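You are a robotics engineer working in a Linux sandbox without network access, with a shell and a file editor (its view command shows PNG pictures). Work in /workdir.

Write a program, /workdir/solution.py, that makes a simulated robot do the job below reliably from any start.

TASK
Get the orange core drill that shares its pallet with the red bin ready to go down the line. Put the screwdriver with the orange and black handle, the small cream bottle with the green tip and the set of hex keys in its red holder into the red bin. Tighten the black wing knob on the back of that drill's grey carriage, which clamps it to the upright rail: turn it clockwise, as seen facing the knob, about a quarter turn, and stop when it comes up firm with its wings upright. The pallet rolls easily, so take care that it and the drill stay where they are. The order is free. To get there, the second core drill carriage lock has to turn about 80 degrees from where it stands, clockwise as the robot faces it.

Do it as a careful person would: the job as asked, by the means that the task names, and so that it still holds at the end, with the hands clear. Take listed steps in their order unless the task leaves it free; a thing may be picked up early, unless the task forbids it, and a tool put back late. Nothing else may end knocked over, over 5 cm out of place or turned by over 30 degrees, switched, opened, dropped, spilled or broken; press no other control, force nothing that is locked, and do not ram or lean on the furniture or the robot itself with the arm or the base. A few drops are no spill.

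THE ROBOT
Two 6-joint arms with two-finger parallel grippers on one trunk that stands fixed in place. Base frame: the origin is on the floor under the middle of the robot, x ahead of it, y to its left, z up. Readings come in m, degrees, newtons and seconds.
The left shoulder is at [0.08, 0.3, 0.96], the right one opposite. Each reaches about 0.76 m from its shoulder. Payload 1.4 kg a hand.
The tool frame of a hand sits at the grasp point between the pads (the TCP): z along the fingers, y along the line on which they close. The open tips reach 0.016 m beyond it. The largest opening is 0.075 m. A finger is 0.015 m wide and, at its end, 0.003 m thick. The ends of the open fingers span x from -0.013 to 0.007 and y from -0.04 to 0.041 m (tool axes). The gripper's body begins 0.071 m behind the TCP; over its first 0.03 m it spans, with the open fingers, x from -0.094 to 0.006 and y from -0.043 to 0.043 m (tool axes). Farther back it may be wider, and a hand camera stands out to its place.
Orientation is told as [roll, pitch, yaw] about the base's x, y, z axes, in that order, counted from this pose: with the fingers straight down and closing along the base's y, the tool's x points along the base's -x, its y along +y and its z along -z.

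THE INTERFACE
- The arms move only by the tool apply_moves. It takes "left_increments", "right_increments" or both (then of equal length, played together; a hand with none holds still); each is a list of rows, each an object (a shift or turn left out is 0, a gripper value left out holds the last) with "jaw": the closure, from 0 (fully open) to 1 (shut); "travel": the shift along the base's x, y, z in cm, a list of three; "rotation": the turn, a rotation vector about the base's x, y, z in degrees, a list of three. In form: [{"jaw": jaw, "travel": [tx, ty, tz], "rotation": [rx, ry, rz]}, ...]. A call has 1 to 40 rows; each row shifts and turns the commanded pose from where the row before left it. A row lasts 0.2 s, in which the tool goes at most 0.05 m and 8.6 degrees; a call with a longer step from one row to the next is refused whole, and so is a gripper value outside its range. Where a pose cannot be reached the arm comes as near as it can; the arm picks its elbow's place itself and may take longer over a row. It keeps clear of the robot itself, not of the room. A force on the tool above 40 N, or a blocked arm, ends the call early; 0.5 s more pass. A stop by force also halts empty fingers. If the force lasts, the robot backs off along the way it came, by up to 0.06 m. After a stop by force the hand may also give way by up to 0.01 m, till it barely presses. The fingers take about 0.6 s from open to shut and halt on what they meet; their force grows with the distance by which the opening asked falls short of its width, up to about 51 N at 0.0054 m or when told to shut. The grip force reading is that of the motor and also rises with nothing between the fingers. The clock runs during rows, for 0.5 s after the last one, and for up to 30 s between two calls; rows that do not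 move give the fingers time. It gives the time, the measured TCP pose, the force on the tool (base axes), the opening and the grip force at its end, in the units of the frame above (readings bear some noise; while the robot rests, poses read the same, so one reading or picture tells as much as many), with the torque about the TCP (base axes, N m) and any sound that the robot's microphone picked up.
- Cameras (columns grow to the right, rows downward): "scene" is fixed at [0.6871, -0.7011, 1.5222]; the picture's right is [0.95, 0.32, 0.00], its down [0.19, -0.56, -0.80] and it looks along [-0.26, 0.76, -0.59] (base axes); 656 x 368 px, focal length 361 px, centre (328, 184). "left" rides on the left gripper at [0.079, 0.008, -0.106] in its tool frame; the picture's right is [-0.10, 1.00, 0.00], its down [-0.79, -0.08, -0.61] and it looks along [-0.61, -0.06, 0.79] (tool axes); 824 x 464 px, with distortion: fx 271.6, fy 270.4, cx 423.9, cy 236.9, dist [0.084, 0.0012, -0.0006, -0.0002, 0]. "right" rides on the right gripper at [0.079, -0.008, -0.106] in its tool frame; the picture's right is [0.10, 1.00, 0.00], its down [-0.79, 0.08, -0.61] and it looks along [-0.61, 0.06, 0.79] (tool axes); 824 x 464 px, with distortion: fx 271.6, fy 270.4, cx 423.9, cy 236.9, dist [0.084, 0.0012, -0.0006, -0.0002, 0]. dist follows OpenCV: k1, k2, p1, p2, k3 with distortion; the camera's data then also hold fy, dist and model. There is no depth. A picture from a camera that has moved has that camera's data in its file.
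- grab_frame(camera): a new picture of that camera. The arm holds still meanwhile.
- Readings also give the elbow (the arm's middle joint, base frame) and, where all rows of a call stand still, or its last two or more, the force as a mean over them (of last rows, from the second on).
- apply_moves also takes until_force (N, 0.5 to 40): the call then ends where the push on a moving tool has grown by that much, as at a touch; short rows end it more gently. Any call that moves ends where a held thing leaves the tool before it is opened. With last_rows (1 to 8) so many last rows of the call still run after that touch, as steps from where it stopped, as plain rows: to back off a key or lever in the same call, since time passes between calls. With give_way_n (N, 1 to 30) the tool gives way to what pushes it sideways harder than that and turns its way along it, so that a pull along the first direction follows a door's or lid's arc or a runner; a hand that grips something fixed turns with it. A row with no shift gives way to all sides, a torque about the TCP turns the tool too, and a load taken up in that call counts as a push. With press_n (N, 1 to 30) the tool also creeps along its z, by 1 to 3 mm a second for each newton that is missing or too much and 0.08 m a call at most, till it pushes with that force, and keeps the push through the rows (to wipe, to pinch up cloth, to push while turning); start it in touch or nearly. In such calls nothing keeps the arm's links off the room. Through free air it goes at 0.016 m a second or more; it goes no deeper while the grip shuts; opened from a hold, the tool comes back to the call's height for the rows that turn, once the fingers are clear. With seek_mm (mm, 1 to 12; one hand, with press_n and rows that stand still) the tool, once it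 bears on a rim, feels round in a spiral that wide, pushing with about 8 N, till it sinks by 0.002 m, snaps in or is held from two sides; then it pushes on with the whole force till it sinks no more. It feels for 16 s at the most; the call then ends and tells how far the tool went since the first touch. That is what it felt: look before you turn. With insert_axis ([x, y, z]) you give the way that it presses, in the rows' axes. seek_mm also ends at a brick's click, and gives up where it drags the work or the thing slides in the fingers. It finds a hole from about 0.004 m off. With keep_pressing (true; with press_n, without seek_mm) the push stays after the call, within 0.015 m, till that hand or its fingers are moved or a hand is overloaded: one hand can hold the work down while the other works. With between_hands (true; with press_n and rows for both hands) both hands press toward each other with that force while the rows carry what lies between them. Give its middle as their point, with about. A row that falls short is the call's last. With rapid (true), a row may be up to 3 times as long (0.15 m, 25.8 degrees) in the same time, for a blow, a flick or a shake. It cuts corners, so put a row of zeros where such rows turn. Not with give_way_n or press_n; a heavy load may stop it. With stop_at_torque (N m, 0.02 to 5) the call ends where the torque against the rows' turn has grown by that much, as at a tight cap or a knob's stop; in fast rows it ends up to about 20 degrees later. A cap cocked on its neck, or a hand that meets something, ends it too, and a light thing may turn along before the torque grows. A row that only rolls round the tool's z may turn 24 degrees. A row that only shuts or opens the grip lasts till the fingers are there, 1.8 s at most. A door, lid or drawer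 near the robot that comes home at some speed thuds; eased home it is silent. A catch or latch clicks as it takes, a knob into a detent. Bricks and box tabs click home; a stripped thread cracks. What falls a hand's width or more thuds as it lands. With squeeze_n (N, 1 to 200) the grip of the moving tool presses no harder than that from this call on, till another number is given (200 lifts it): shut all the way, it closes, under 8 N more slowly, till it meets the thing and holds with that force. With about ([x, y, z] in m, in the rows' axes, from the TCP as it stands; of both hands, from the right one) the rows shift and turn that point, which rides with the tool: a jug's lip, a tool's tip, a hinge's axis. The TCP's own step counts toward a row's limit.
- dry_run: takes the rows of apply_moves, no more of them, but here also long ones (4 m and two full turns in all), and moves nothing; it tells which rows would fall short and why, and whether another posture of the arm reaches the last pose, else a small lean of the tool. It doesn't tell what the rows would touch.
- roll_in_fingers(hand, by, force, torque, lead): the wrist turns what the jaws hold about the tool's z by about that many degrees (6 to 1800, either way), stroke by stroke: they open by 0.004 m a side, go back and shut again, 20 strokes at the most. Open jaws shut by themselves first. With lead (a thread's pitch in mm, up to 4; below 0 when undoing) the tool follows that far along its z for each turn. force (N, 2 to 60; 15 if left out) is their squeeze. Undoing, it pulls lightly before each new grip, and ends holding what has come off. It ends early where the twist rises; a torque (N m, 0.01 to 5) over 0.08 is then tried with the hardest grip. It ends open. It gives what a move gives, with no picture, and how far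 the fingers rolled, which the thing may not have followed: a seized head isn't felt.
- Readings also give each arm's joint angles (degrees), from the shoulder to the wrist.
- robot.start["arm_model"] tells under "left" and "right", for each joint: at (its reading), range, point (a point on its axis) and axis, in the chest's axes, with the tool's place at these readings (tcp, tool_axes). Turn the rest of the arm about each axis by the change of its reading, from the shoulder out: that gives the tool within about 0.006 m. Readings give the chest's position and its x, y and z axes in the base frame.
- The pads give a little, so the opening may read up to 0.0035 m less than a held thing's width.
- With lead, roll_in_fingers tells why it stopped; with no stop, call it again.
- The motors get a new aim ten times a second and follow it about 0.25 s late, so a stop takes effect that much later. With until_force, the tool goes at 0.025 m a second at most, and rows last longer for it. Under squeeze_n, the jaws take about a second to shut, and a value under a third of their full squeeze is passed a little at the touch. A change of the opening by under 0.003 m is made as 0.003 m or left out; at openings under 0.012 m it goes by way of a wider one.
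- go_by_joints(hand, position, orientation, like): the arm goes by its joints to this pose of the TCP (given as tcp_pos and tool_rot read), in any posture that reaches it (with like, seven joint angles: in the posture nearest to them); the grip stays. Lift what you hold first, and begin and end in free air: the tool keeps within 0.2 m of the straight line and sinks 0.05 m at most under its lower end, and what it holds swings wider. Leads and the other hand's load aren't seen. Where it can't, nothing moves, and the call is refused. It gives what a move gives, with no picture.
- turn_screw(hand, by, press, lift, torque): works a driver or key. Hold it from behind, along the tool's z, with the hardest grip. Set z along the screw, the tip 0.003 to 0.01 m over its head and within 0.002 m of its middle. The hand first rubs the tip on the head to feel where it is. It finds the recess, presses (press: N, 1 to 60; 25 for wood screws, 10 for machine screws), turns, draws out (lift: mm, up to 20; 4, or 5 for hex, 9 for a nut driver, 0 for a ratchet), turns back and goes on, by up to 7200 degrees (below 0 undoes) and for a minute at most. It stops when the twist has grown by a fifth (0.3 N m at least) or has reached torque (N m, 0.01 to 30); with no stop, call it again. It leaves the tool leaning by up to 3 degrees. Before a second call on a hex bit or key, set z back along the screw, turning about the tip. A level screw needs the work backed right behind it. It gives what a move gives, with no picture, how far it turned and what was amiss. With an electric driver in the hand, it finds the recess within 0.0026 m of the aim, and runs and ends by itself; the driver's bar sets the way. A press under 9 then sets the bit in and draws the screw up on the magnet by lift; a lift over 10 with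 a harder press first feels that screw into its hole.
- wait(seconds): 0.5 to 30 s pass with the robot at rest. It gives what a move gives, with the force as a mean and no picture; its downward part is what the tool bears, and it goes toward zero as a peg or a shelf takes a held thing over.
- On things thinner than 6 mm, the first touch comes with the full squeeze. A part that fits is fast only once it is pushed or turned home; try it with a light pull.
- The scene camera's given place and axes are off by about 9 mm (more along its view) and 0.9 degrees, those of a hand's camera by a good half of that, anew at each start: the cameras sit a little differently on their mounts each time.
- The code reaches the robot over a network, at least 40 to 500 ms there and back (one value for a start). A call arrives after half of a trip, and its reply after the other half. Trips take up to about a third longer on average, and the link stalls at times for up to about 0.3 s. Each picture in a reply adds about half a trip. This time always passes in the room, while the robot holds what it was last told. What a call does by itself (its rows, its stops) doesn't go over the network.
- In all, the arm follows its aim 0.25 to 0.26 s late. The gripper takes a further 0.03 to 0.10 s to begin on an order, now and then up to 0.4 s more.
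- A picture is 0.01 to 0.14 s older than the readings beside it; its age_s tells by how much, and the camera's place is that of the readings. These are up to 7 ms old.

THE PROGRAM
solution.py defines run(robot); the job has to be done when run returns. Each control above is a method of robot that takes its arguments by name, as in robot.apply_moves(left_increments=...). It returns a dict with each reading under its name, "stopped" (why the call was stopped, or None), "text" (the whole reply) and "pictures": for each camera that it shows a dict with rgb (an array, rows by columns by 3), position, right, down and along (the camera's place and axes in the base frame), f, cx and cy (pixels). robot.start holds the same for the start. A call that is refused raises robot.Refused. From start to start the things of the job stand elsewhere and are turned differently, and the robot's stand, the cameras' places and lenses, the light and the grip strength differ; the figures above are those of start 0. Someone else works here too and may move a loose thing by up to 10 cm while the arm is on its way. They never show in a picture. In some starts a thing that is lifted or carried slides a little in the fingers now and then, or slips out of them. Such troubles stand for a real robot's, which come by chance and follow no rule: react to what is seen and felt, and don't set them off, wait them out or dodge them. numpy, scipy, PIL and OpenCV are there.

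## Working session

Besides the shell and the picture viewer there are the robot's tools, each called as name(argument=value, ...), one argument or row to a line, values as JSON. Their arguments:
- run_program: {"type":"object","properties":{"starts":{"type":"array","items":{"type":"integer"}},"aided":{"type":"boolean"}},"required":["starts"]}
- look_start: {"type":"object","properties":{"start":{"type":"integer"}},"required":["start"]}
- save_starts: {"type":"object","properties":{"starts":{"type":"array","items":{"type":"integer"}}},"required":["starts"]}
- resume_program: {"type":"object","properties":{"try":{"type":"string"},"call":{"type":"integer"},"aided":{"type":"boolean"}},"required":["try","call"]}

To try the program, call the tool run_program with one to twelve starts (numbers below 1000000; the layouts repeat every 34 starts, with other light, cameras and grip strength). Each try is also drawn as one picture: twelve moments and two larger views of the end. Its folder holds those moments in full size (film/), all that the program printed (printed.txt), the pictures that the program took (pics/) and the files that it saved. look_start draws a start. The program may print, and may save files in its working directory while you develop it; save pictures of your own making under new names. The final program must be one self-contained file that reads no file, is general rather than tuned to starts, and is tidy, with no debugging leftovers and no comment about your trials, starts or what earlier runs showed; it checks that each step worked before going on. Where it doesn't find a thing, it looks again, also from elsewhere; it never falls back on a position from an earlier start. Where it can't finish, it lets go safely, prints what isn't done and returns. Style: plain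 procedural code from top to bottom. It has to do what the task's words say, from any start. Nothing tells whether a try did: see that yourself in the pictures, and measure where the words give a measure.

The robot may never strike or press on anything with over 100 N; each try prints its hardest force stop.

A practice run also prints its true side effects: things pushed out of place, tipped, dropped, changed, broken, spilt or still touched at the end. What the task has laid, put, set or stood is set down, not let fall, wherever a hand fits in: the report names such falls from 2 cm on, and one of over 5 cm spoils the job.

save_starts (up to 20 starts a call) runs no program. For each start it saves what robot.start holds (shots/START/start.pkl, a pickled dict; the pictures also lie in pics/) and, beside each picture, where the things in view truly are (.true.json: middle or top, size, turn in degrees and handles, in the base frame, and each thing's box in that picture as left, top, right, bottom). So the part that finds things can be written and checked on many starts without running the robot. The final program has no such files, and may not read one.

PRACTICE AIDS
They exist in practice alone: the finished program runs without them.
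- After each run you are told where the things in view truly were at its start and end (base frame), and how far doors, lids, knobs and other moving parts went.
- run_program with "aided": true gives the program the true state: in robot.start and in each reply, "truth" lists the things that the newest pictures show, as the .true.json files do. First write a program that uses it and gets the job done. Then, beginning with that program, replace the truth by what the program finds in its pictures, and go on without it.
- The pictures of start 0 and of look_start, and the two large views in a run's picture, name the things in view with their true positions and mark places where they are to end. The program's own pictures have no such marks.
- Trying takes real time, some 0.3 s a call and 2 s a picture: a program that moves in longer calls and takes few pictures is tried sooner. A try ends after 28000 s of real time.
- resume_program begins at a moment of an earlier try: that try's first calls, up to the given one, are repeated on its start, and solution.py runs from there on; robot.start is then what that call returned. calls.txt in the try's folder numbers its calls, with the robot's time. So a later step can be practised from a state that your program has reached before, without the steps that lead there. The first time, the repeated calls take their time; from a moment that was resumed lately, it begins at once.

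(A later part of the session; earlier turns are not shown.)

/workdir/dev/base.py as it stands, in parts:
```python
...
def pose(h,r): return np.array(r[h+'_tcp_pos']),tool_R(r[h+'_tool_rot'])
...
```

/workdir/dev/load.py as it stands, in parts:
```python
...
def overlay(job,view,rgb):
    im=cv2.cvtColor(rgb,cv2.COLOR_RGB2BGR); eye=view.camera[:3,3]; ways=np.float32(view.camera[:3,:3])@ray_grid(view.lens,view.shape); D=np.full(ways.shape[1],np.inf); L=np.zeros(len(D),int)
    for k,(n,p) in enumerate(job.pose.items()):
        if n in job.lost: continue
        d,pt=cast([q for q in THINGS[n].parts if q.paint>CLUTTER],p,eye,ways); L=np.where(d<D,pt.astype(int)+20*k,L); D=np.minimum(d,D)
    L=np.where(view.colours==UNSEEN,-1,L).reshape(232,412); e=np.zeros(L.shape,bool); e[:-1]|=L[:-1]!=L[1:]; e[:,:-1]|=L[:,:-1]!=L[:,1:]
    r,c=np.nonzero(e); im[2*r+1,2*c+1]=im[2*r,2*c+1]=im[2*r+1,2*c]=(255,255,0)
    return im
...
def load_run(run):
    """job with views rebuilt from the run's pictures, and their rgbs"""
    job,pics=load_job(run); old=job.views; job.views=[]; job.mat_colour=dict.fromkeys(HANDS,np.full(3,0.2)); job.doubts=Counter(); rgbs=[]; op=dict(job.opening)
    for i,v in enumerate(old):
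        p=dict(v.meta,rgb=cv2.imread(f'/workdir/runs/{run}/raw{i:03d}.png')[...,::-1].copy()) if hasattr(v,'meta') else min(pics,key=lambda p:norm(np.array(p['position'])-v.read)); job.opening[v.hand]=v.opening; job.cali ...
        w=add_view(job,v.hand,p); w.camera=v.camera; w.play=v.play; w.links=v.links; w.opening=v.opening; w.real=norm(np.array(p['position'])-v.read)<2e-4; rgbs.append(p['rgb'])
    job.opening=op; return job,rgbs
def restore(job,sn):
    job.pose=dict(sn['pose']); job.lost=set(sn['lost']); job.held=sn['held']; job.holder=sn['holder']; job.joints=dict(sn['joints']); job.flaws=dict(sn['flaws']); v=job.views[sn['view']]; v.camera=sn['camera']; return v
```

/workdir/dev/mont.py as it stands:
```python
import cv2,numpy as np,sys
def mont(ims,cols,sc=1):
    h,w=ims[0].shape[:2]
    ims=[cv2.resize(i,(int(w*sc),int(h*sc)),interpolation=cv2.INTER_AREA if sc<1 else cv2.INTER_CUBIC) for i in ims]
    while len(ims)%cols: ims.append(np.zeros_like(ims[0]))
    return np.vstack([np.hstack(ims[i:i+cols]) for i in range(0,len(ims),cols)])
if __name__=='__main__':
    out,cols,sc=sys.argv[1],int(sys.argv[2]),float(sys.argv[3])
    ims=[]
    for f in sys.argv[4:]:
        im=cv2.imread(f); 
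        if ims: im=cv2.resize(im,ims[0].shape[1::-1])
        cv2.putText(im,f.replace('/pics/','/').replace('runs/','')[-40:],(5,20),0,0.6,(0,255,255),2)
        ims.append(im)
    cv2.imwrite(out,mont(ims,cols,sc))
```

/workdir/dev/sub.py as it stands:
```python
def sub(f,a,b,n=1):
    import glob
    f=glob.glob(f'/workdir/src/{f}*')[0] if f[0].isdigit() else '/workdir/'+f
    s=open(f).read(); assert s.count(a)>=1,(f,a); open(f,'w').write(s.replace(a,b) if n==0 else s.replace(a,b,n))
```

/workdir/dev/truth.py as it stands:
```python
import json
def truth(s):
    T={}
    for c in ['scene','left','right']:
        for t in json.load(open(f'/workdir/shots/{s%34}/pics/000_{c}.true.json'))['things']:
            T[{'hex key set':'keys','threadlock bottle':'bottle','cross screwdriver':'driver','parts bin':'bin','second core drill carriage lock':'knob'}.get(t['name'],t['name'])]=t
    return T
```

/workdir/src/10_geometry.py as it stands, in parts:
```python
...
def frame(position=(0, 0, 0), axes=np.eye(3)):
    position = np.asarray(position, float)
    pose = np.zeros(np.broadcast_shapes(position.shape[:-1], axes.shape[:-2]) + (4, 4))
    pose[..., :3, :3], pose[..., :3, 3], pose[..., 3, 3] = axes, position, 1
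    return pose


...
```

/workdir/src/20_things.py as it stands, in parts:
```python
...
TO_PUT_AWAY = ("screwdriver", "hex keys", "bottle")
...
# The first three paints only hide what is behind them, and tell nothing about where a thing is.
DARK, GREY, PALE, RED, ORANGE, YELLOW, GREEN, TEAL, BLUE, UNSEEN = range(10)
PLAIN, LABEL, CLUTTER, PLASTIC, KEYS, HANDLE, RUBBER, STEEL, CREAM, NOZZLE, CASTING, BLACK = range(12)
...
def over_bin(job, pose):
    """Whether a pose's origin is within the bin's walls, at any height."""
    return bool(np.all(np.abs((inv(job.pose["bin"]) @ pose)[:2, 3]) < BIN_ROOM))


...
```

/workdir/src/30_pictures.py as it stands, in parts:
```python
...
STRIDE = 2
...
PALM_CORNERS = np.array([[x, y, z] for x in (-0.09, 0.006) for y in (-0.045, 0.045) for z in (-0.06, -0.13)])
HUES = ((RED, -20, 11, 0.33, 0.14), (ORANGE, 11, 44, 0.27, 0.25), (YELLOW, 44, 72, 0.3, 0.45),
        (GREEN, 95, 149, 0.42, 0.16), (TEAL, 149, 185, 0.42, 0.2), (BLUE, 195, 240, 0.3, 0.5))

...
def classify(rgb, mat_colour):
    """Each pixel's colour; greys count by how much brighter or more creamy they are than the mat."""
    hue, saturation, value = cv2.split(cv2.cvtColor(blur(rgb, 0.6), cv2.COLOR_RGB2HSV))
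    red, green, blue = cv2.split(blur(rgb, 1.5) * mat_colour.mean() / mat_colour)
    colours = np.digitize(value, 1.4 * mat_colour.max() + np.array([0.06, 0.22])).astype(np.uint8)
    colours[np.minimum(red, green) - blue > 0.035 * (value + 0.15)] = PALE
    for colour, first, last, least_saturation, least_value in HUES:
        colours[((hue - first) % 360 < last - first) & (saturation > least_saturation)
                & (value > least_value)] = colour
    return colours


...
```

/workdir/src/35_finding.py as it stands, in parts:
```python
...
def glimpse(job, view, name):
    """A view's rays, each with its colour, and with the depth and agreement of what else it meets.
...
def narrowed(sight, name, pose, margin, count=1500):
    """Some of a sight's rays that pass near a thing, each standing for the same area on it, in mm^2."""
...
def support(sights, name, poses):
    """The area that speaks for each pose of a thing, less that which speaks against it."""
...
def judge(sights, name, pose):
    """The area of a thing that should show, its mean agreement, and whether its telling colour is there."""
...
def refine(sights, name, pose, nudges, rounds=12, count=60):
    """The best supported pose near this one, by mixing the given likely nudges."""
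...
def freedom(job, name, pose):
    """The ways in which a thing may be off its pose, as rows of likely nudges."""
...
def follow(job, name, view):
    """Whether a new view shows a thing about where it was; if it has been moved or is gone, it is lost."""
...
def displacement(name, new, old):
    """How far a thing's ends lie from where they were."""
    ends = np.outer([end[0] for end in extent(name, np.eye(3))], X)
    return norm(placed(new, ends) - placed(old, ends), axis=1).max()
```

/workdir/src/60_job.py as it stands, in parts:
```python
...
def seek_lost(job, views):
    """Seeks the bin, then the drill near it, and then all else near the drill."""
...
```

```bash
cd /workdir && export OMP_NUM_THREADS=1 && python - <<'P'
import sys; sys.path.insert(0,'/workdir/dev')
from sub import sub
sub('35','''        stands_out = cv2.absdiff(levels, around)[::STRIDE, ::STRIDE].ravel() > 15
        colours = np.where(colours == UNSEEN, UNSEEN, np.where(stands_out, DARK, PALE))
''','''        darker = (np.float32(around) - levels)[::STRIDE, ::STRIDE].ravel() / 75
        colours = np.select([colours == UNSEEN, darker > 0.5, darker > 0.2, darker > -0.15],
                            [UNSEEN, DARK, GREY, PALE], DARK)
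''')
sub('35','''The knob is glossy, so whatever is thin and stands out from its surroundings counts as dark for it.''','''For the glossy knob, dark is what is much darker or else brighter than the carriage around it.''')
sub('20','''    [1.0, -1.0, -1.0, -1.0, -1.0, -1.0, -1.0, -1.0, -1.0, 0]])''','''    [1.0, 0.2, -1.0, -1.0, -1.0, -1.0, -1.0, -1.0, -1.0, 0]])''')
P
rm out/k?.pkl; grep -v "jaw\|glide" runs/017_start55/log.txt | cut -c1-175 | tail -24; echo; grep -v "jaw\|glide" runs/017_start40/log.txt | cut -c1-175 | sed -n '22,52p'
```

```text
[  380] look 49 left links 6 play 1.4: bin -2,0,0 0.2 | knob -5,-2,1 0.9 | bott -0,-1,0 | hex  -3,-0,1 0.8 | scre -7,1,-4 1.7 grip [-1.1  0.   5.4]
[  380] PLAN call 152 hex keys left bin=True cost 5.0 tilt 34 open 62 spot [553.5 198.5 751.3] drop 14
[  391]    TRUTH moved hex keys [-3.  4. -8.] tilt 39 
[  393]    TRUTH moved hex keys [ 2. 13. -3.] tilt 76 
[  395]    TRUTH moved hex keys [ 1.  4. -3.] tilt 90 
[  395] look 50 left links 6 play 0.4: bin -1,0,0 0.3 | knob -5,-2,1 0.9 | bott -0,-1,0 | hex  LOST | scre -5,1,-4 3.8 
[  406] look 51 left links 6 play 1.3: bin -3,-0,0 0.3 | knob -5,-2,1 0.9 | bott -0,-1,0 | hex  LOST | scre -6,0,-5 1.9 
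[  410] look 52 left links 6 play 0.5: bin -4,-2,0 -0.6 | knob -5,-2,1 0.9 | bott -4,2,0 | hex  LOST | scre -6,1,-5 0.8 
[  415] look 53 left links 6 play 1.0: bin -3,-2,0 -0.3 | knob -5,-2,1 0.9 | bott -4,4,0 | hex  LOST | scre -5,1,-5 1.2 
[  422] look 54 left links 6 play 1.2: bin -5,2,0 -0.1 | knob -5,-2,1 0.9 | bott -3,0,0 | hex  LOST | scre -7,5,-5 1.4 
[  426] look 55 left links 6 play 0.7: bin -3,-0,0 0.2 | knob -5,-2,1 0.9 | bott -3,0,0 | hex  LOST | scre -5,2,-6 1.5 
[  435] look 56 right links 6 play 0.5: bin -3,-0,0 0.2 | knob -5,-2,1 0.9 | bott -5,-0,0 | hex  LOST | scre -5,2,-6 1.5 
[  439] look 57 right links 6 play 0.7: bin -3,1,0 -0.7 | knob -5,-2,1 0.9 | bott -5,0,0 | hex  LOST | scre -4,4,-5 2.0 
[  444] look 58 right links 6 play 0.8: bin -3,1,0 -0.5 | knob -5,-2,1 0.9 | bott -5,0,0 | hex  LOST | scre -4,4,-5 1.4 
[  451] look 59 right links 6 play 0.7: bin -1,0,0 -0.1 | knob -5,-2,1 0.9 | bott -5,0,0 | hex  LOST | scre -3,5,-5 1.1 
[  455] look 60 right links 6 play 0.8: bin -1,0,0 -0.0 | knob -5,-2,1 0.9 | bott -5,1,0 | hex  LOST | scre -3,5,-5 1.2 
[  455]   search hex keys 10 True
[  455] PLAN call 182 bottle left bin=True cost 1.7 tilt 53 open 75 spot [504.9 139.4 787. ] drop 2
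[  474] look 61 left links 6 play 0.9: bin -1,0,0 -0.0 | knob -5,-2,1 0.9 | bott -4,0,0 | hex  -103,-19,-5 50.5 | scre -3,5,-5 1.2 
[  477] look 62 left links 6 play 0.8: bin -1,0,0 -0.0 | knob -5,-2,1 0.9 | bott -3,-0,0 | hex  -103,-19,-5 50.5 | scre -3,5,-5 1.2 
[  493] look 63 left links 0 play 0.0: bin 0,-3,0 0.7 | knob -5,-2,1 0.9 | bott -2,2,2 | hex  -102,-23,-5 51.3 | scre -2,2,-5 1.9 grip [-13.1  -0.   -5.4]
[  493] PLAN call 195 bottle left bin=True cost 0.6 tilt 53 open 75 spot [507.2 136.2 787. ] drop 2
[  510] look 64 left links 0 play 0.0: bin -0,-3,0 0.5 | knob -5,-2,1 0.9 | bott -2,2,0 | hex  -102,-24,-5 51.1 | scre -3,2,-5 1.7 
[  516] END bin -0,-3,0 0.5 | knob -5,-2,1 0.9 | bott -2,2,0 | hex  -102,-24,-5 51.1 | scre -3,2,-5 1.7 real 1292 cpu 115 views 65

[  120]    TRUTH moved knob [0. 0. 0.] tilt None 180.0
[  125] look 18 right links 0 play 0.0: bin -13,3,0 0.0 | knob -18,2,-2 0.0 | bott -15,1,0 | hex  -14,1,0 -0.5 | scre -14,-1,1 -1.5 
[  125]   knob knob -18,3,-2 0.1 true 180.0
[  125] PLAN call 53 screwdriver right bin=False cost 9.8 tilt 26 open 57 spot [504.8  17.4 735.6] drop -0
[  133] look 19 right links 5 play 0.8: bin -13,3,0 0.0 | knob -18,3,-2 0.1 | bott -15,1,0 | hex  -14,1,0 -0.5 | scre -13,-0,1 -1.3 
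[  136] look 20 right links 5 play 0.4: bin -13,3,0 0.0 | knob -18,3,-2 0.1 | bott -15,1,0 | hex  -14,1,0 -0.5 | scre -13,-0,1 -1.0 
[  155] look 21 right links 5 play 0.6: bin -16,4,0 0.9 | knob -18,3,-2 0.1 | bott -15,1,0 | hex  -13,1,0 0.3 | scre -16,3,-3 0.5 grip [ 48.9   0.  -12.8]
[  155] PLAN call 65 screwdriver right bin=False cost 8.3 tilt 30 open 57 spot [504.3  18.1 736.1] drop 0
[  165]    TRUTH moved screwdriver [-2.  0. -5.] tilt 22 
[  169] look 22 right links 6 play 1.0: bin -15,5,0 0.4 | knob -18,3,-2 0.1 | bott -15,1,0 | hex  -13,0,0 0.7 | scre -14,1,1 -0.0 
[  169] PLAN call 73 screwdriver left bin=True cost 5.7 tilt 24 open 67 spot [627.1 135.3 745.8] drop 7
[  182] look 23 left links 5 play 0.6: bin -16,1,0 -0.9 | knob -18,3,-2 0.1 | bott -14,-2,0 | hex  -13,0,0 0.7 | scre -15,2,1 -0.1 
[  186] look 24 left links 6 play 0.3: bin -16,1,0 -0.9 | knob -18,3,-2 0.1 | bott -14,-4,0 | hex  LOST | scre -14,2,1 0.2 
[  186] SETBACK call 79 the place of the hex keys has changed
[  200] look 25 left links 6 play 0.9: bin -16,1,0 -0.2 | knob -18,3,-2 0.1 | bott -14,-4,0 | hex  LOST | scre -14,2,1 0.2 
[  203] look 26 left links 6 play 0.6: bin -18,3,0 0.9 | knob -18,3,-2 0.1 | bott -14,-3,0 | hex  LOST | scre -15,4,1 0.5 
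[  208] look 27 left links 6 play 0.9: bin -17,0,0 0.1 | knob -18,3,-2 0.1 | bott -14,1,0 | hex  LOST | scre -15,4,1 0.5 
[  214] look 28 left links 6 play 0.8: bin -16,1,0 0.2 | knob -18,3,-2 0.1 | bott -15,1,0 | hex  LOST | scre -17,3,1 -0.7 
[  218] look 29 left links 6 play 0.7: bin -13,-1,0 0.1 | knob -18,3,-2 0.1 | bott -16,1,0 | hex  LOST | scre -16,3,1 -0.3 
[  231] look 30 right links 5 play 1.1: bin -13,3,0 1.0 | knob -18,3,-2 0.1 | bott -16,-0,0 | hex  LOST | scre -17,2,1 -1.3 
[  235] look 31 right links 6 play 0.7: bin -18,1,0 1.1 | knob -18,3,-2 0.1 | bott -18,0,0 | hex  LOST | scre -17,3,1 -1.1 
[  240] look 32 right links 6 play 0.8: bin -18,2,0 2.4 | knob -18,3,-2 0.1 | bott -18,0,0 | hex  LOST | scre -16,2,1 -0.2 
[  246] look 33 right links 6 play 1.3: bin -11,1,0 0.2 | knob -18,3,-2 0.1 | bott -18,0,0 | hex  LOST | scre -17,0,1 -0.6 
[  250] look 34 right links 6 play 1.1: bin -12,-1,0 0.5 | knob -18,3,-2 0.1 | bott -18,0,0 | hex  LOST | scre -16,3,1 -0.5 
[  250]   search hex keys 10 True
[  250] PLAN call 103 screwdriver left bin=True cost 6.9 tilt 28 open 57 spot [631.  132.9 740.2] drop 1
[  265] look 35 left links 6 play 0.5: bin -14,-1,0 -0.5 | knob -18,3,-2 0.1 | bott -15,1,0 | hex  -14,1,0 0.0 | scre -15,3,1 -0.9 
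[  269] look 36 left links 5 play 0.3: bin -32,6,0 -0.2 | knob -18,3,-2 0.1 | bott -15,-1,0 | hex  -13,1,0 -0.7 | scre -14,2,1 -0.4 
[  284] look 37 left links 2 play 0.7: bin -26,4,0 -0.6 | knob -18,3,-2 0.1 | bott -15,-1,0 | hex  -13,1,0 -0.7 | scre -17,0,-0 -0.3 grip [-18.7   0.   16.4]
[  284] PLAN call 116 screwdriver left bin=True cost 4.3 tilt 20 open 57 spot [617.  138.6 742. ] drop 3
[  295]    TRUTH moved screwdriver [-1.  0. -6.] tilt 0 
```

```bash
cd /workdir/runs && grep -n "LOST" 017_start40/log.txt | grep bott.LOST | head -1 | cut -c1-170; python ../dev/mont.py /workdir/out/a.png 2 1 017_start55/look050.jpg 017_start55/look052.jpg 017_start55/look064.jpg 017_start40/look024.jpg 017_start40/look036.jpg 017_start40/look038.jpg
```

```text
88:[  306] look 39 left links 6 play 0.8: bin -17,2,0 -0.7 | knob -18,3,-2 0.1 | bott LOST | hex  -14,1,0 0.2 | scre -8,-1,-3 -0.7 
```

View /workdir/out/a.png

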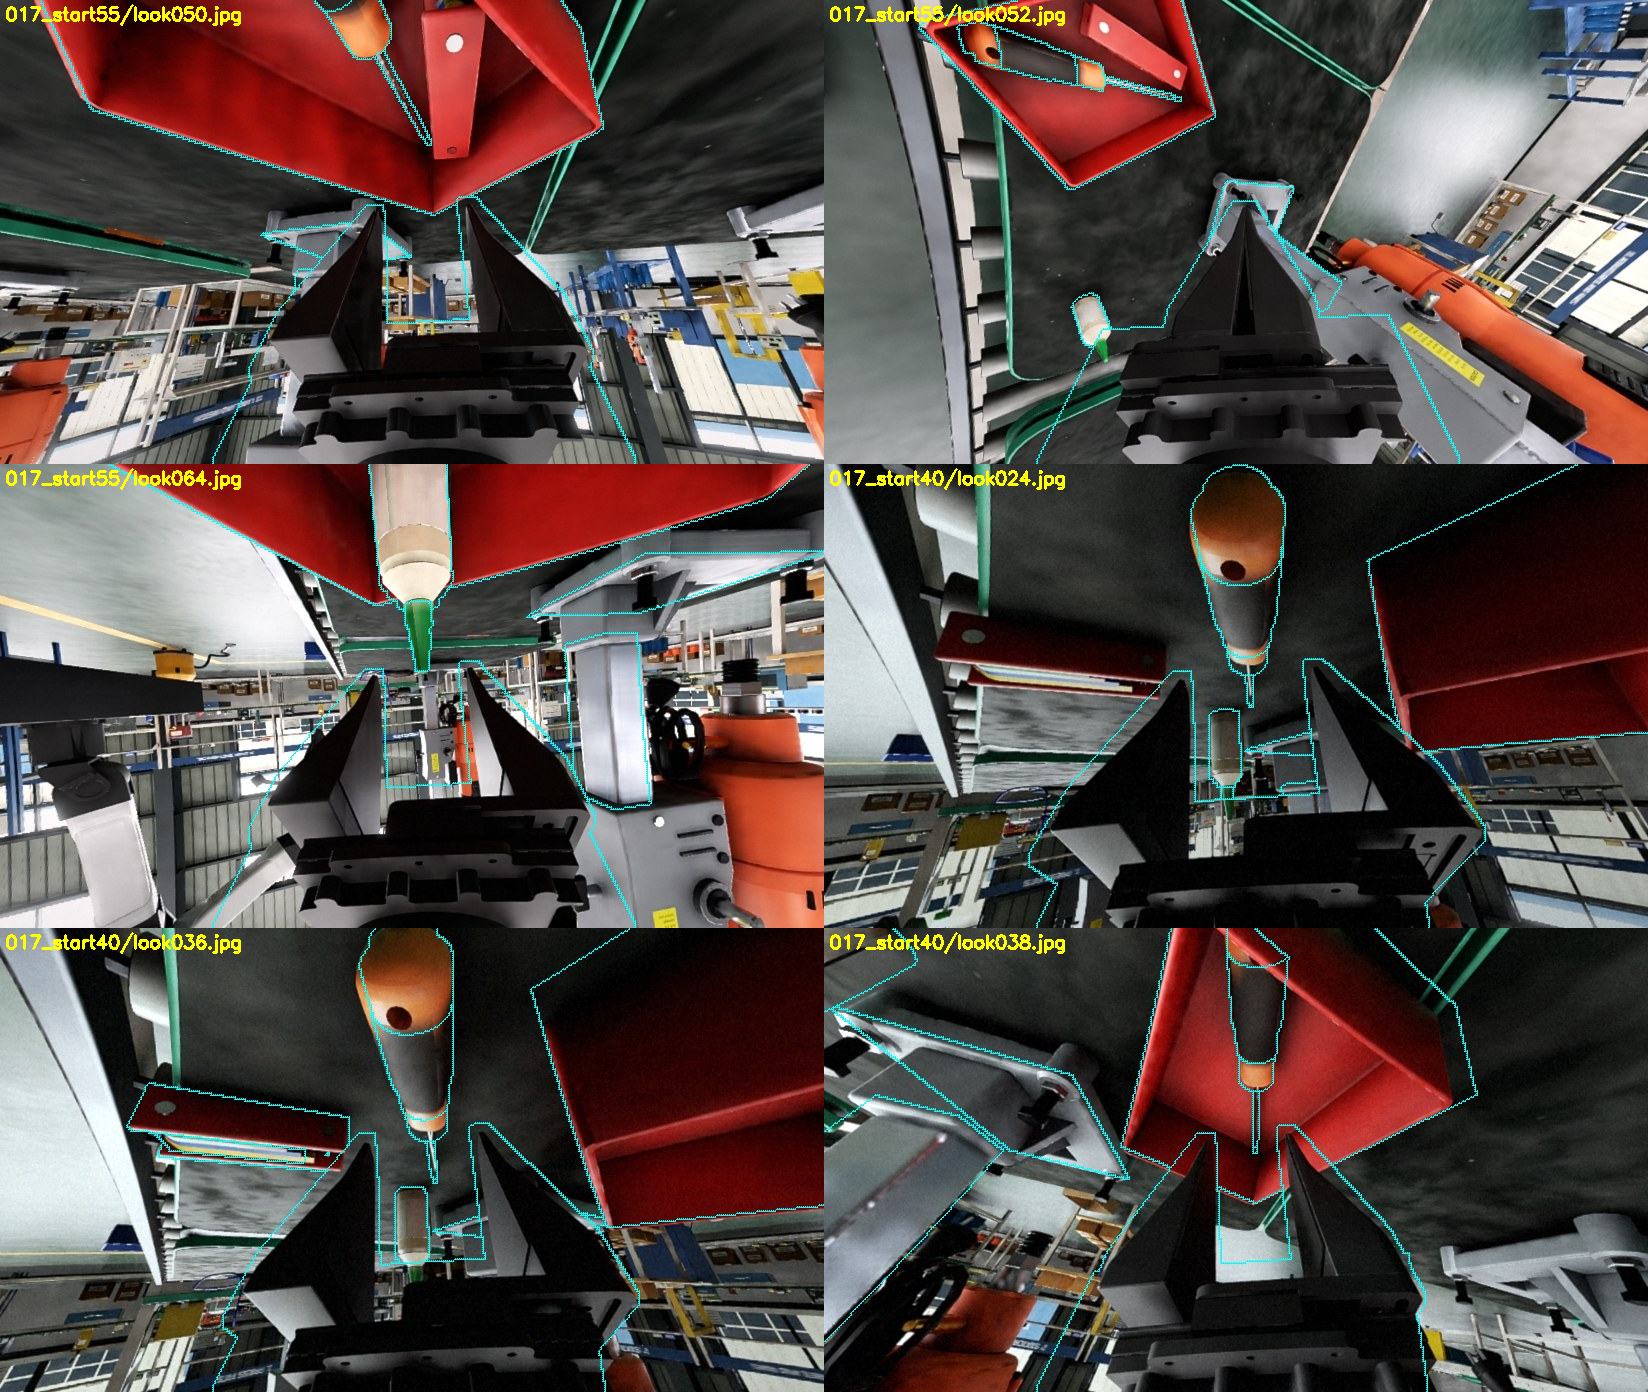

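```bash
cd /workdir/dev && export OMP_NUM_THREADS=1 && cat > t5.py <<'P'
from load import *
import load
C=[('017_start55',51),('016_start18',38),('016_start18',56),('016_start18',72),('016_start26',23),('016_start33',27),('016_start4',39),('016_start11',28)]
ex=load.examine; L=[]
def examine2(job,n,*a):
    r=ex(job,n,*a); L.append((n,r)); return r
load.examine=examine2
for run,a in C[int(sys.argv[1])::2]:
    job,rgbs=load_run(run); sn=[s for s in job.snapshots if s['view']==a+9][-1]; views=job.views[a:a+10]
    restore(job,sn); job.held=None; inside=[n for n in TO_PUT_AWAY if over_bin(job,frame(sn['truth'][n]['centre']))]; job.lost=set(inside); L.clear()
    seek_lost(job,views); off=job.pose['bin'][:3,3]-sn['truth']['bin']['centre']
    for n in inside:
        print(run,a,n,' '.join(f"{norm(r.pose[:3,3]-off-sn['truth'][n]['centre'])*1000:.0f}mm:{r.support:.0f}{'*' if r.fits else ''}" for m,r in L if m==n),flush=True)
P
python t5.py 0 > ../out/t5a.txt & python t5.py 1 > ../out/t5b.txt; wait; cat ../out/t5?.txt
```

```text
017_start55 51 screwdriver 108mm:2752* 6mm:3627* 84mm:-112 592mm:2260 5mm:3983* 5mm:4071* 107mm:3131*
017_start55 51 hex keys 48mm:186* 46mm:826* 90mm:1134 93mm:1651 66mm:1437* 93mm:1707 92mm:1218 79mm:-86* 67mm:-91* 95mm:496* 91mm:250* 87mm:103* 85mm:-487
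016_start18 56 screwdriver 102mm:2979* 6mm:4108* 575mm:1425 599mm:842 6mm:4054* 6mm:4332* 103mm:2783*
016_start18 56 hex keys 19mm:108 25mm:1792* 41mm:1430* 56mm:-214* 4mm:4770* 4mm:4715* 14mm:3125* 14mm:1369* 30mm:-301 24mm:940* 41mm:1662* 23mm:1904* 14mm:876*
016_start26 23 screwdriver 4mm:14244* 101mm:10700* 571mm:-700 153mm:-2293 3mm:13869* 4mm:14542* 102mm:10823*
016_start4 39 screwdriver 9mm:6326* 110mm:4278* 602mm:1564 119mm:-108 10mm:6605* 9mm:6256* 111mm:4351*
016_start4 39 hex keys 14mm:2878* 5mm:4732* 105mm:456* 32mm:8* 5mm:4804* 5mm:4778* 20mm:3833* 22mm:785* 29mm:3211* 22mm:964* 19mm:436* 16mm:3118* 24mm:-44
016_start18 38 screwdriver 105mm:4180* 7mm:6125* 113mm:-459 184mm:-1125 6mm:6022* 7mm:6134* 106mm:3854*
016_start18 72 screwdriver 108mm:2590* 7mm:4698* 108mm:2398 84mm:760 7mm:4327* 7mm:4689* 108mm:2693*
016_start18 72 hex keys 29mm:962* 128mm:-169 83mm:-60 95mm:674* 3mm:3555* 3mm:3623* 11mm:2206* 13mm:1528* 6mm:-389* 16mm:442* 15mm:920* 27mm:1284* 13mm:441*
016_start18 72 bottle 2mm:8134* 39mm:4621 2mm:7972* 19mm:2978 2mm:8224* 2mm:8120* 2mm:8200* 11mm:5451 40mm:4823
016_start33 27 screwdriver 107mm:8280* 6mm:10521* 587mm:73 493mm:-390 6mm:10601* 6mm:10651* 107mm:7843*
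016_start11 28 screwdriver 13mm:9088* 116mm:7941* 114mm:7531* 35mm:1835* 13mm:8968* 13mm:9065* 113mm:7728*
016_start11 28 hex keys 10mm:4853* 46mm:6737* 118mm:7770* 38mm:2159* 16mm:10342* 16mm:10588* 9mm:8308* 18mm:9614* 51mm:2509 51mm:4544* 26mm:2990* 51mm:4148* 14mm:7226*
```

```bash
cd /workdir/dev && export OMP_NUM_THREADS=1 && cat > t6.py <<'P'
from load import *
import load
job,rgbs=load_run('017_start40'); PAL=np.uint8([[0,0,0],[110,110,110],[230,230,230],[0,0,255],[0,140,255],[0,255,255],[0,200,0],[160,160,0],[255,0,0],[80,0,80]])
H0=load.HUES; rows=[]
for i in (24,36,39):
    r=[cv2.resize(np.uint8(255*(rgbs[i][...,::-1]/255)**0.6),(549,309))]
    for H in (H0,H0+((RED,-20,11,0.55,0.07),)):
        load.HUES=H; r.append(cv2.resize(PAL[classify(np.float32(rgbs[i])/255,job.mat_colour['left'])],(549,309),interpolation=cv2.INTER_AREA))
    rows.append(np.hstack(r))
cv2.imwrite('../out/a.png',np.vstack(rows)); print(job.mat_colour)
P
python t6.py
```

```text
{'left': array([0.18, 0.2 , 0.19], dtype=float32), 'right': array([0.24, 0.24, 0.22], dtype=float32)}
```

View /workdir/out/a.png

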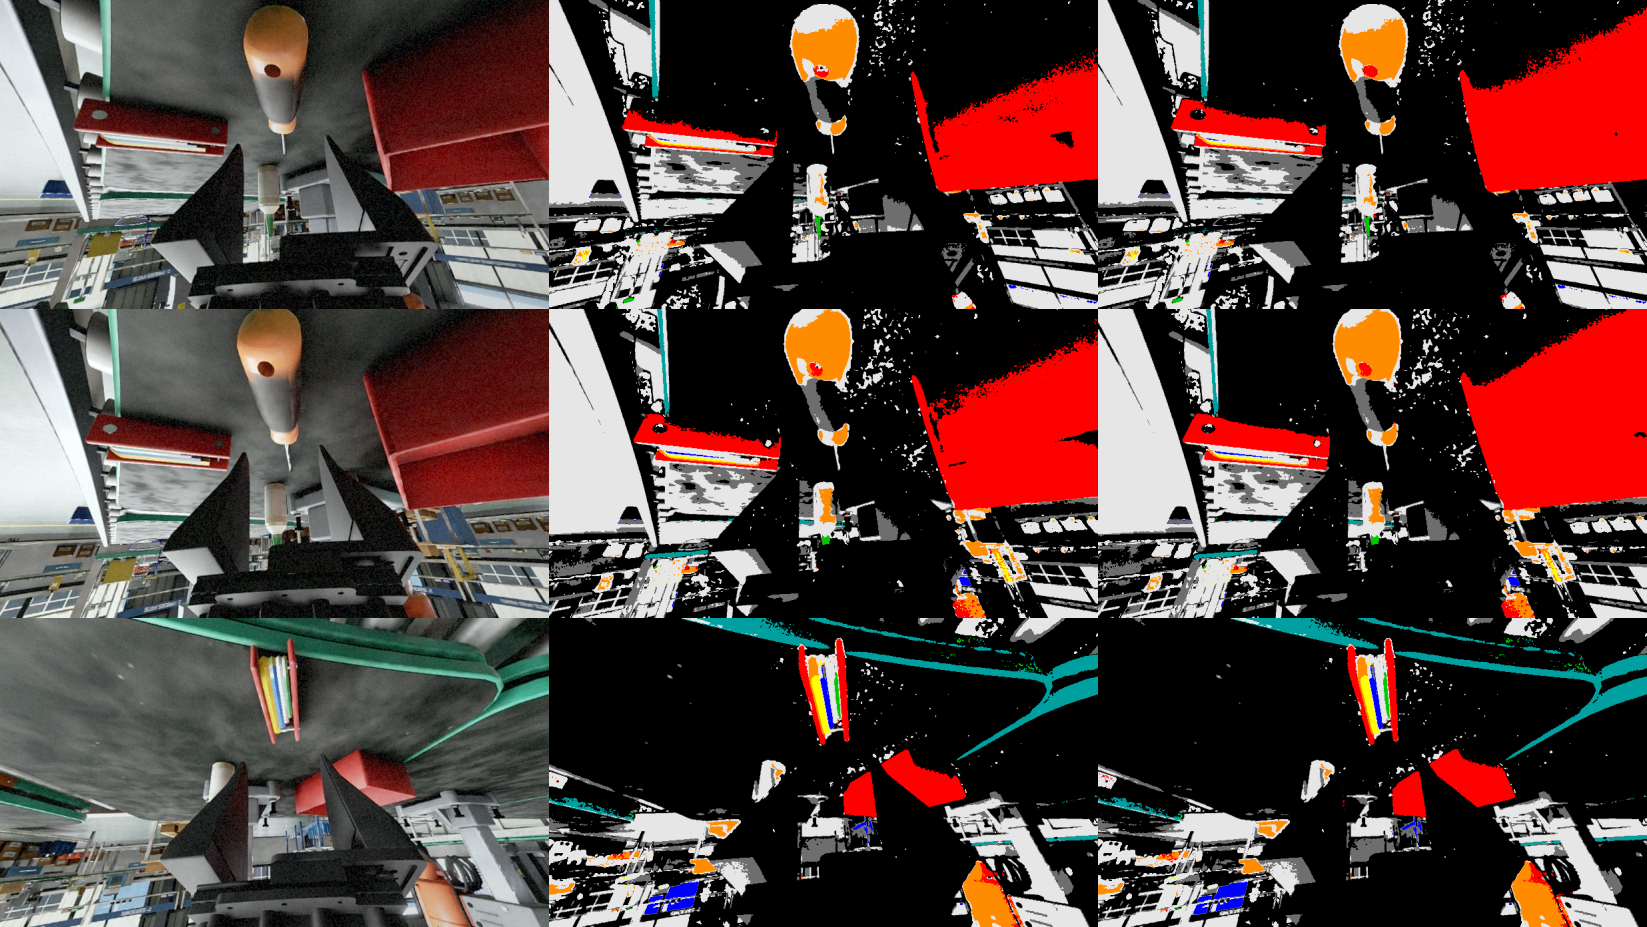

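```bash
cd /workdir && export OMP_NUM_THREADS=1 && cat > dev/t7.py <<'P'
# spread of single-view follow results about the gauge, and false doubts
from load import *
E={}; lost=Counter()
for run in sys.argv[2:]:
    job,rgbs=load_run(run); s0=job.snapshots[0]; off=s0['pose']['bin'][:2,3]-s0['truth']['bin']['centre'][:2]
    for sn in job.snapshots:
        n=sn['name']
        if n=='knob' or n==sn['held'] or sn['view']>45: continue
        v=restore(job,sn); job.doubts=Counter(); t=np.array(sn['truth'][n]['centre'][:2])
        if not v.links or norm(job.pose[n][:2,3]-off-t)>0.025: continue
        if n=='bin': job.pose[n]=job.pose[n].copy(); job.pose[n][:2,3]=t+off
        ok=follow(job,n,v); lost[n]+=n in job.lost
        if n in job.lost: print(run,sn['view'],n,'lost')
        if ok: E.setdefault(n,[]).append(norm(job.pose[n][:2,3]-off-t)*1000)
for n,e in E.items(): print(sys.argv[1],n,len(e),np.percentile(e,[50,90,97,100]).round(1),'lost',lost[n])
P
cd dev; R="017_start40 017_start35 017_start42 017_start46 017_start47 017_start50 016_start4"; python t7.py old $R > ../out/t7a.txt & sleep 20; cd ..; python - <<'P'
import sys; sys.path.insert(0,'/workdir/dev')
from sub import sub
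import re
s=open('/workdir/src/20_things.py').read()
s=s.replace("DARK, GREY, PALE, RED, ORANGE, YELLOW, GREEN, TEAL, BLUE, UNSEEN = range(10)","MURKY, DARK, GREY, PALE, RED, ORANGE, YELLOW, GREEN, TEAL, BLUE, UNSEEN = range(11)")
s=re.sub(r"^    \[(-?\d\.\d, )",r"    [0, \1",s,flags=re.M)
open('/workdir/src/20_things.py','w').write(s)
sub('30','''HUES = ((RED, -20, 11, 0.33, 0.14), (ORANGE, 11, 44, 0.27, 0.25), (YELLOW, 44, 72, 0.3, 0.45),
        (GREEN, 95, 149, 0.42, 0.16), (TEAL, 149, 185, 0.42, 0.2), (BLUE, 195, 240, 0.3, 0.5))''','''# Each colour's range of hue, and its least saturation and value.
HUES = ((RED, -20, 11, 0.33, 0.14), (RED, -20, 11, 0.55, 0.055), (ORANGE, 11, 44, 0.27, 0.25),
        (YELLOW, 44, 72, 0.3, 0.45), (GREEN, 95, 149, 0.42, 0.16), (TEAL, 149, 185, 0.42, 0.2),
        (BLUE, 195, 240, 0.3, 0.5))''')
sub('30','''np.digitize(value, 1.4 * mat_colour.max() + np.array([0.06, 0.22]))''','''np.digitize(value, [0.055, *1.4 * mat_colour.max() + [0.06, 0.22]])''')
P
sed -i 's/np.digitize(value, \[0.055, \*1.4 \* mat_colour.max() + \[0.06, 0.22\]\])/np.digitize(value, np.r_[0.055, 1.4 * mat_colour.max() + np.array([0.06, 0.22])])/' src/30_pictures.py; grep -n digitize src/30_pictures.py; sed -n 10,28p src/20_things.py; cd dev; python t7.py new $R > ../out/t7b.txt; wait; cat ../out/t7?.txt
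```

```text
55:    colours = np.digitize(value, np.r_[0.055, 1.4 * mat_colour.max() + np.array([0.06, 0.22])]).astype(np.uint8)
# What a pixel can look like, and how much better than the bare mat each paint (a row) explains that.
# The first three paints only hide what is behind them, and tell nothing about where a thing is.
MURKY, DARK, GREY, PALE, RED, ORANGE, YELLOW, GREEN, TEAL, BLUE, UNSEEN = range(11)
PLAIN, LABEL, CLUTTER, PLASTIC, KEYS, HANDLE, RUBBER, STEEL, CREAM, NOZZLE, CASTING, BLACK = range(12)
AGREEMENT = np.float32([
    [0, 0.0, 0.0, 0.0, 0.0, 0.0, 0.0, 0.0, 0.0, 0.0, 0],
    [0, 0.0, 1.0, 1.0, 1.0, 0.5, 0.5, 0.0, 0.0, 0.5, 0],
    [0, 0.0, 0.7, 0.9, 0.2, 0.7, 0.7, 0.2, 0.5, 0.7, 0],
    [0, -1.0, -0.8, -0.1, 1.0, 0.0, -0.1, -0.3, -0.7, -0.3, 0],
    [0, -0.6, 0.0, 0.7, -0.3, 0.7, 1.0, 0.8, 0.3, 1.0, 0],
    [0, -0.8, -0.5, 0.5, -0.2, 1.0, 0.7, -0.2, -0.7, -0.3, 0],
    [0, 0.0, 0.1, 0.0, -0.2, -0.3, -0.3, -0.1, -0.3, -0.3, 0],
    [0, -0.2, 0.7, 1.0, 0.8, 0.2, 0.0, -0.2, -0.2, 0.0, 0],
    [0, -1.0, 0.4, 1.0, -0.5, 0.6, 0.6, -0.3, -0.7, -0.3, 0],
    [0, -0.2, -0.8, -0.5, -0.8, -0.8, -0.5, 1.0, 0.3, -0.8, 0],
    [0, -0.5, 0.8, 1.0, 0.0, 0.0, 0.0, -0.1, -0.7, 0.3, 0],
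    [0, 1.0, 0.2, -1.0, -1.0, -1.0, -1.0, -1.0, -1.0, -1.0, 0]])


017_start40 24 hex keys lost
017_start40 36 bin lost
017_start40 39 bottle lost
017_start35 20 bin lost
017_start46 25 screwdriver lost
017_start47 21 bottle lost
old bin 117 [ 1.5  3.4  4.5 17. ] lost 2
old screwdriver 66 [3.3 4.9 5.6 9.7] lost 1
old hex keys 67 [ 1.5  5.2  8.6 14.2] lost 1
old bottle 71 [ 2.6  4.1  4.5 18.5] lost 2
017_start40 24 bin lost
017_start40 36 bin lost
017_start40 39 bottle lost
017_start46 25 screwdriver lost
017_start47 21 bottle lost
new bin 118 [ 1.5  3.2  4.2 16.9] lost 2
new screwdriver 66 [3.5 4.9 5.6 9.7] lost 1
new hex keys 69 [ 1.6  5.2  8.4 14.2] lost 0
new bottle 71 [ 2.6  4.2  5.2 18.4] lost 2
```

```bash
cd /workdir/dev && export OMP_NUM_THREADS=1 && cat > t6.py <<'P'
from load import *
PAL=np.uint8([[60,30,0],[0,0,0],[110,110,110],[230,230,230],[0,0,255],[0,140,255],[0,255,255],[0,200,0],[160,160,0],[255,0,0],[80,0,80]])
rows=[]
for run,i,n in (('017_start40',36,'bin'),('017_start40',39,'bottle'),('017_start46',25,'screwdriver'),('017_start47',21,'bottle')):
    job,rgbs=load_run(run); sn=[s for s in job.snapshots if s['view']==i and s['name']==n][0]; v=restore(job,sn)
    if n=='bin':
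        s0=job.snapshots[0]; job.pose[n]=s0['pose']['bin']
    p=job.pose[n]; near=[narrowed(glimpse(job,v,n),n,p,0.025,2500)]; st=refine(near,n,p,freedom(job,n,p)); sh=refine(near,n,st,4*freedom(job,n,p))
    for q in (p,st,sh): j=judge(near,n,q); print(run,n,f'{displacement(n,q,p)*1000:.0f}mm sup {support(near,n,q):.0f} area {j.area:.0f} agr {j.agreement:.2f}',j.telling)
    cl=cv2.resize(PAL[v.colours].reshape(232,412,3),(824,464),interpolation=0)
    rows.append(np.hstack([overlay(job,v,np.uint8(255*(rgbs[i]/255)**0.7)),overlay(job,v,cl[...,::-1].copy())])[:340])
cv2.imwrite('../out/a.png',np.vstack(rows))
P
python t6.py
```

```text
017_start40 bin 0mm sup 4205 area 5170 agr 0.84 True
017_start40 bin 2mm sup 4285 area 5226 agr 0.85 True
017_start40 bin 36mm sup 5487 area 6897 agr 0.81 True
017_start40 bottle 0mm sup 422 area 514 agr 0.94 False
017_start40 bottle 3mm sup 474 area 589 agr 0.93 False
017_start40 bottle 19mm sup 694 area 826 agr 0.93 False
017_start46 screwdriver 0mm sup -1192 area 985 agr 0.04 True
017_start46 screwdriver 10mm sup -644 area 1362 agr 0.23 True
017_start46 screwdriver 25mm sup -176 area 1333 agr 0.35 True
017_start47 bottle 0mm sup 2399 area 3283 agr 0.73 False
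017_start47 bottle 1mm sup 2423 area 3264 agr 0.74 False
017_start47 bottle 19mm sup 2736 area 3563 agr 0.77 False
```

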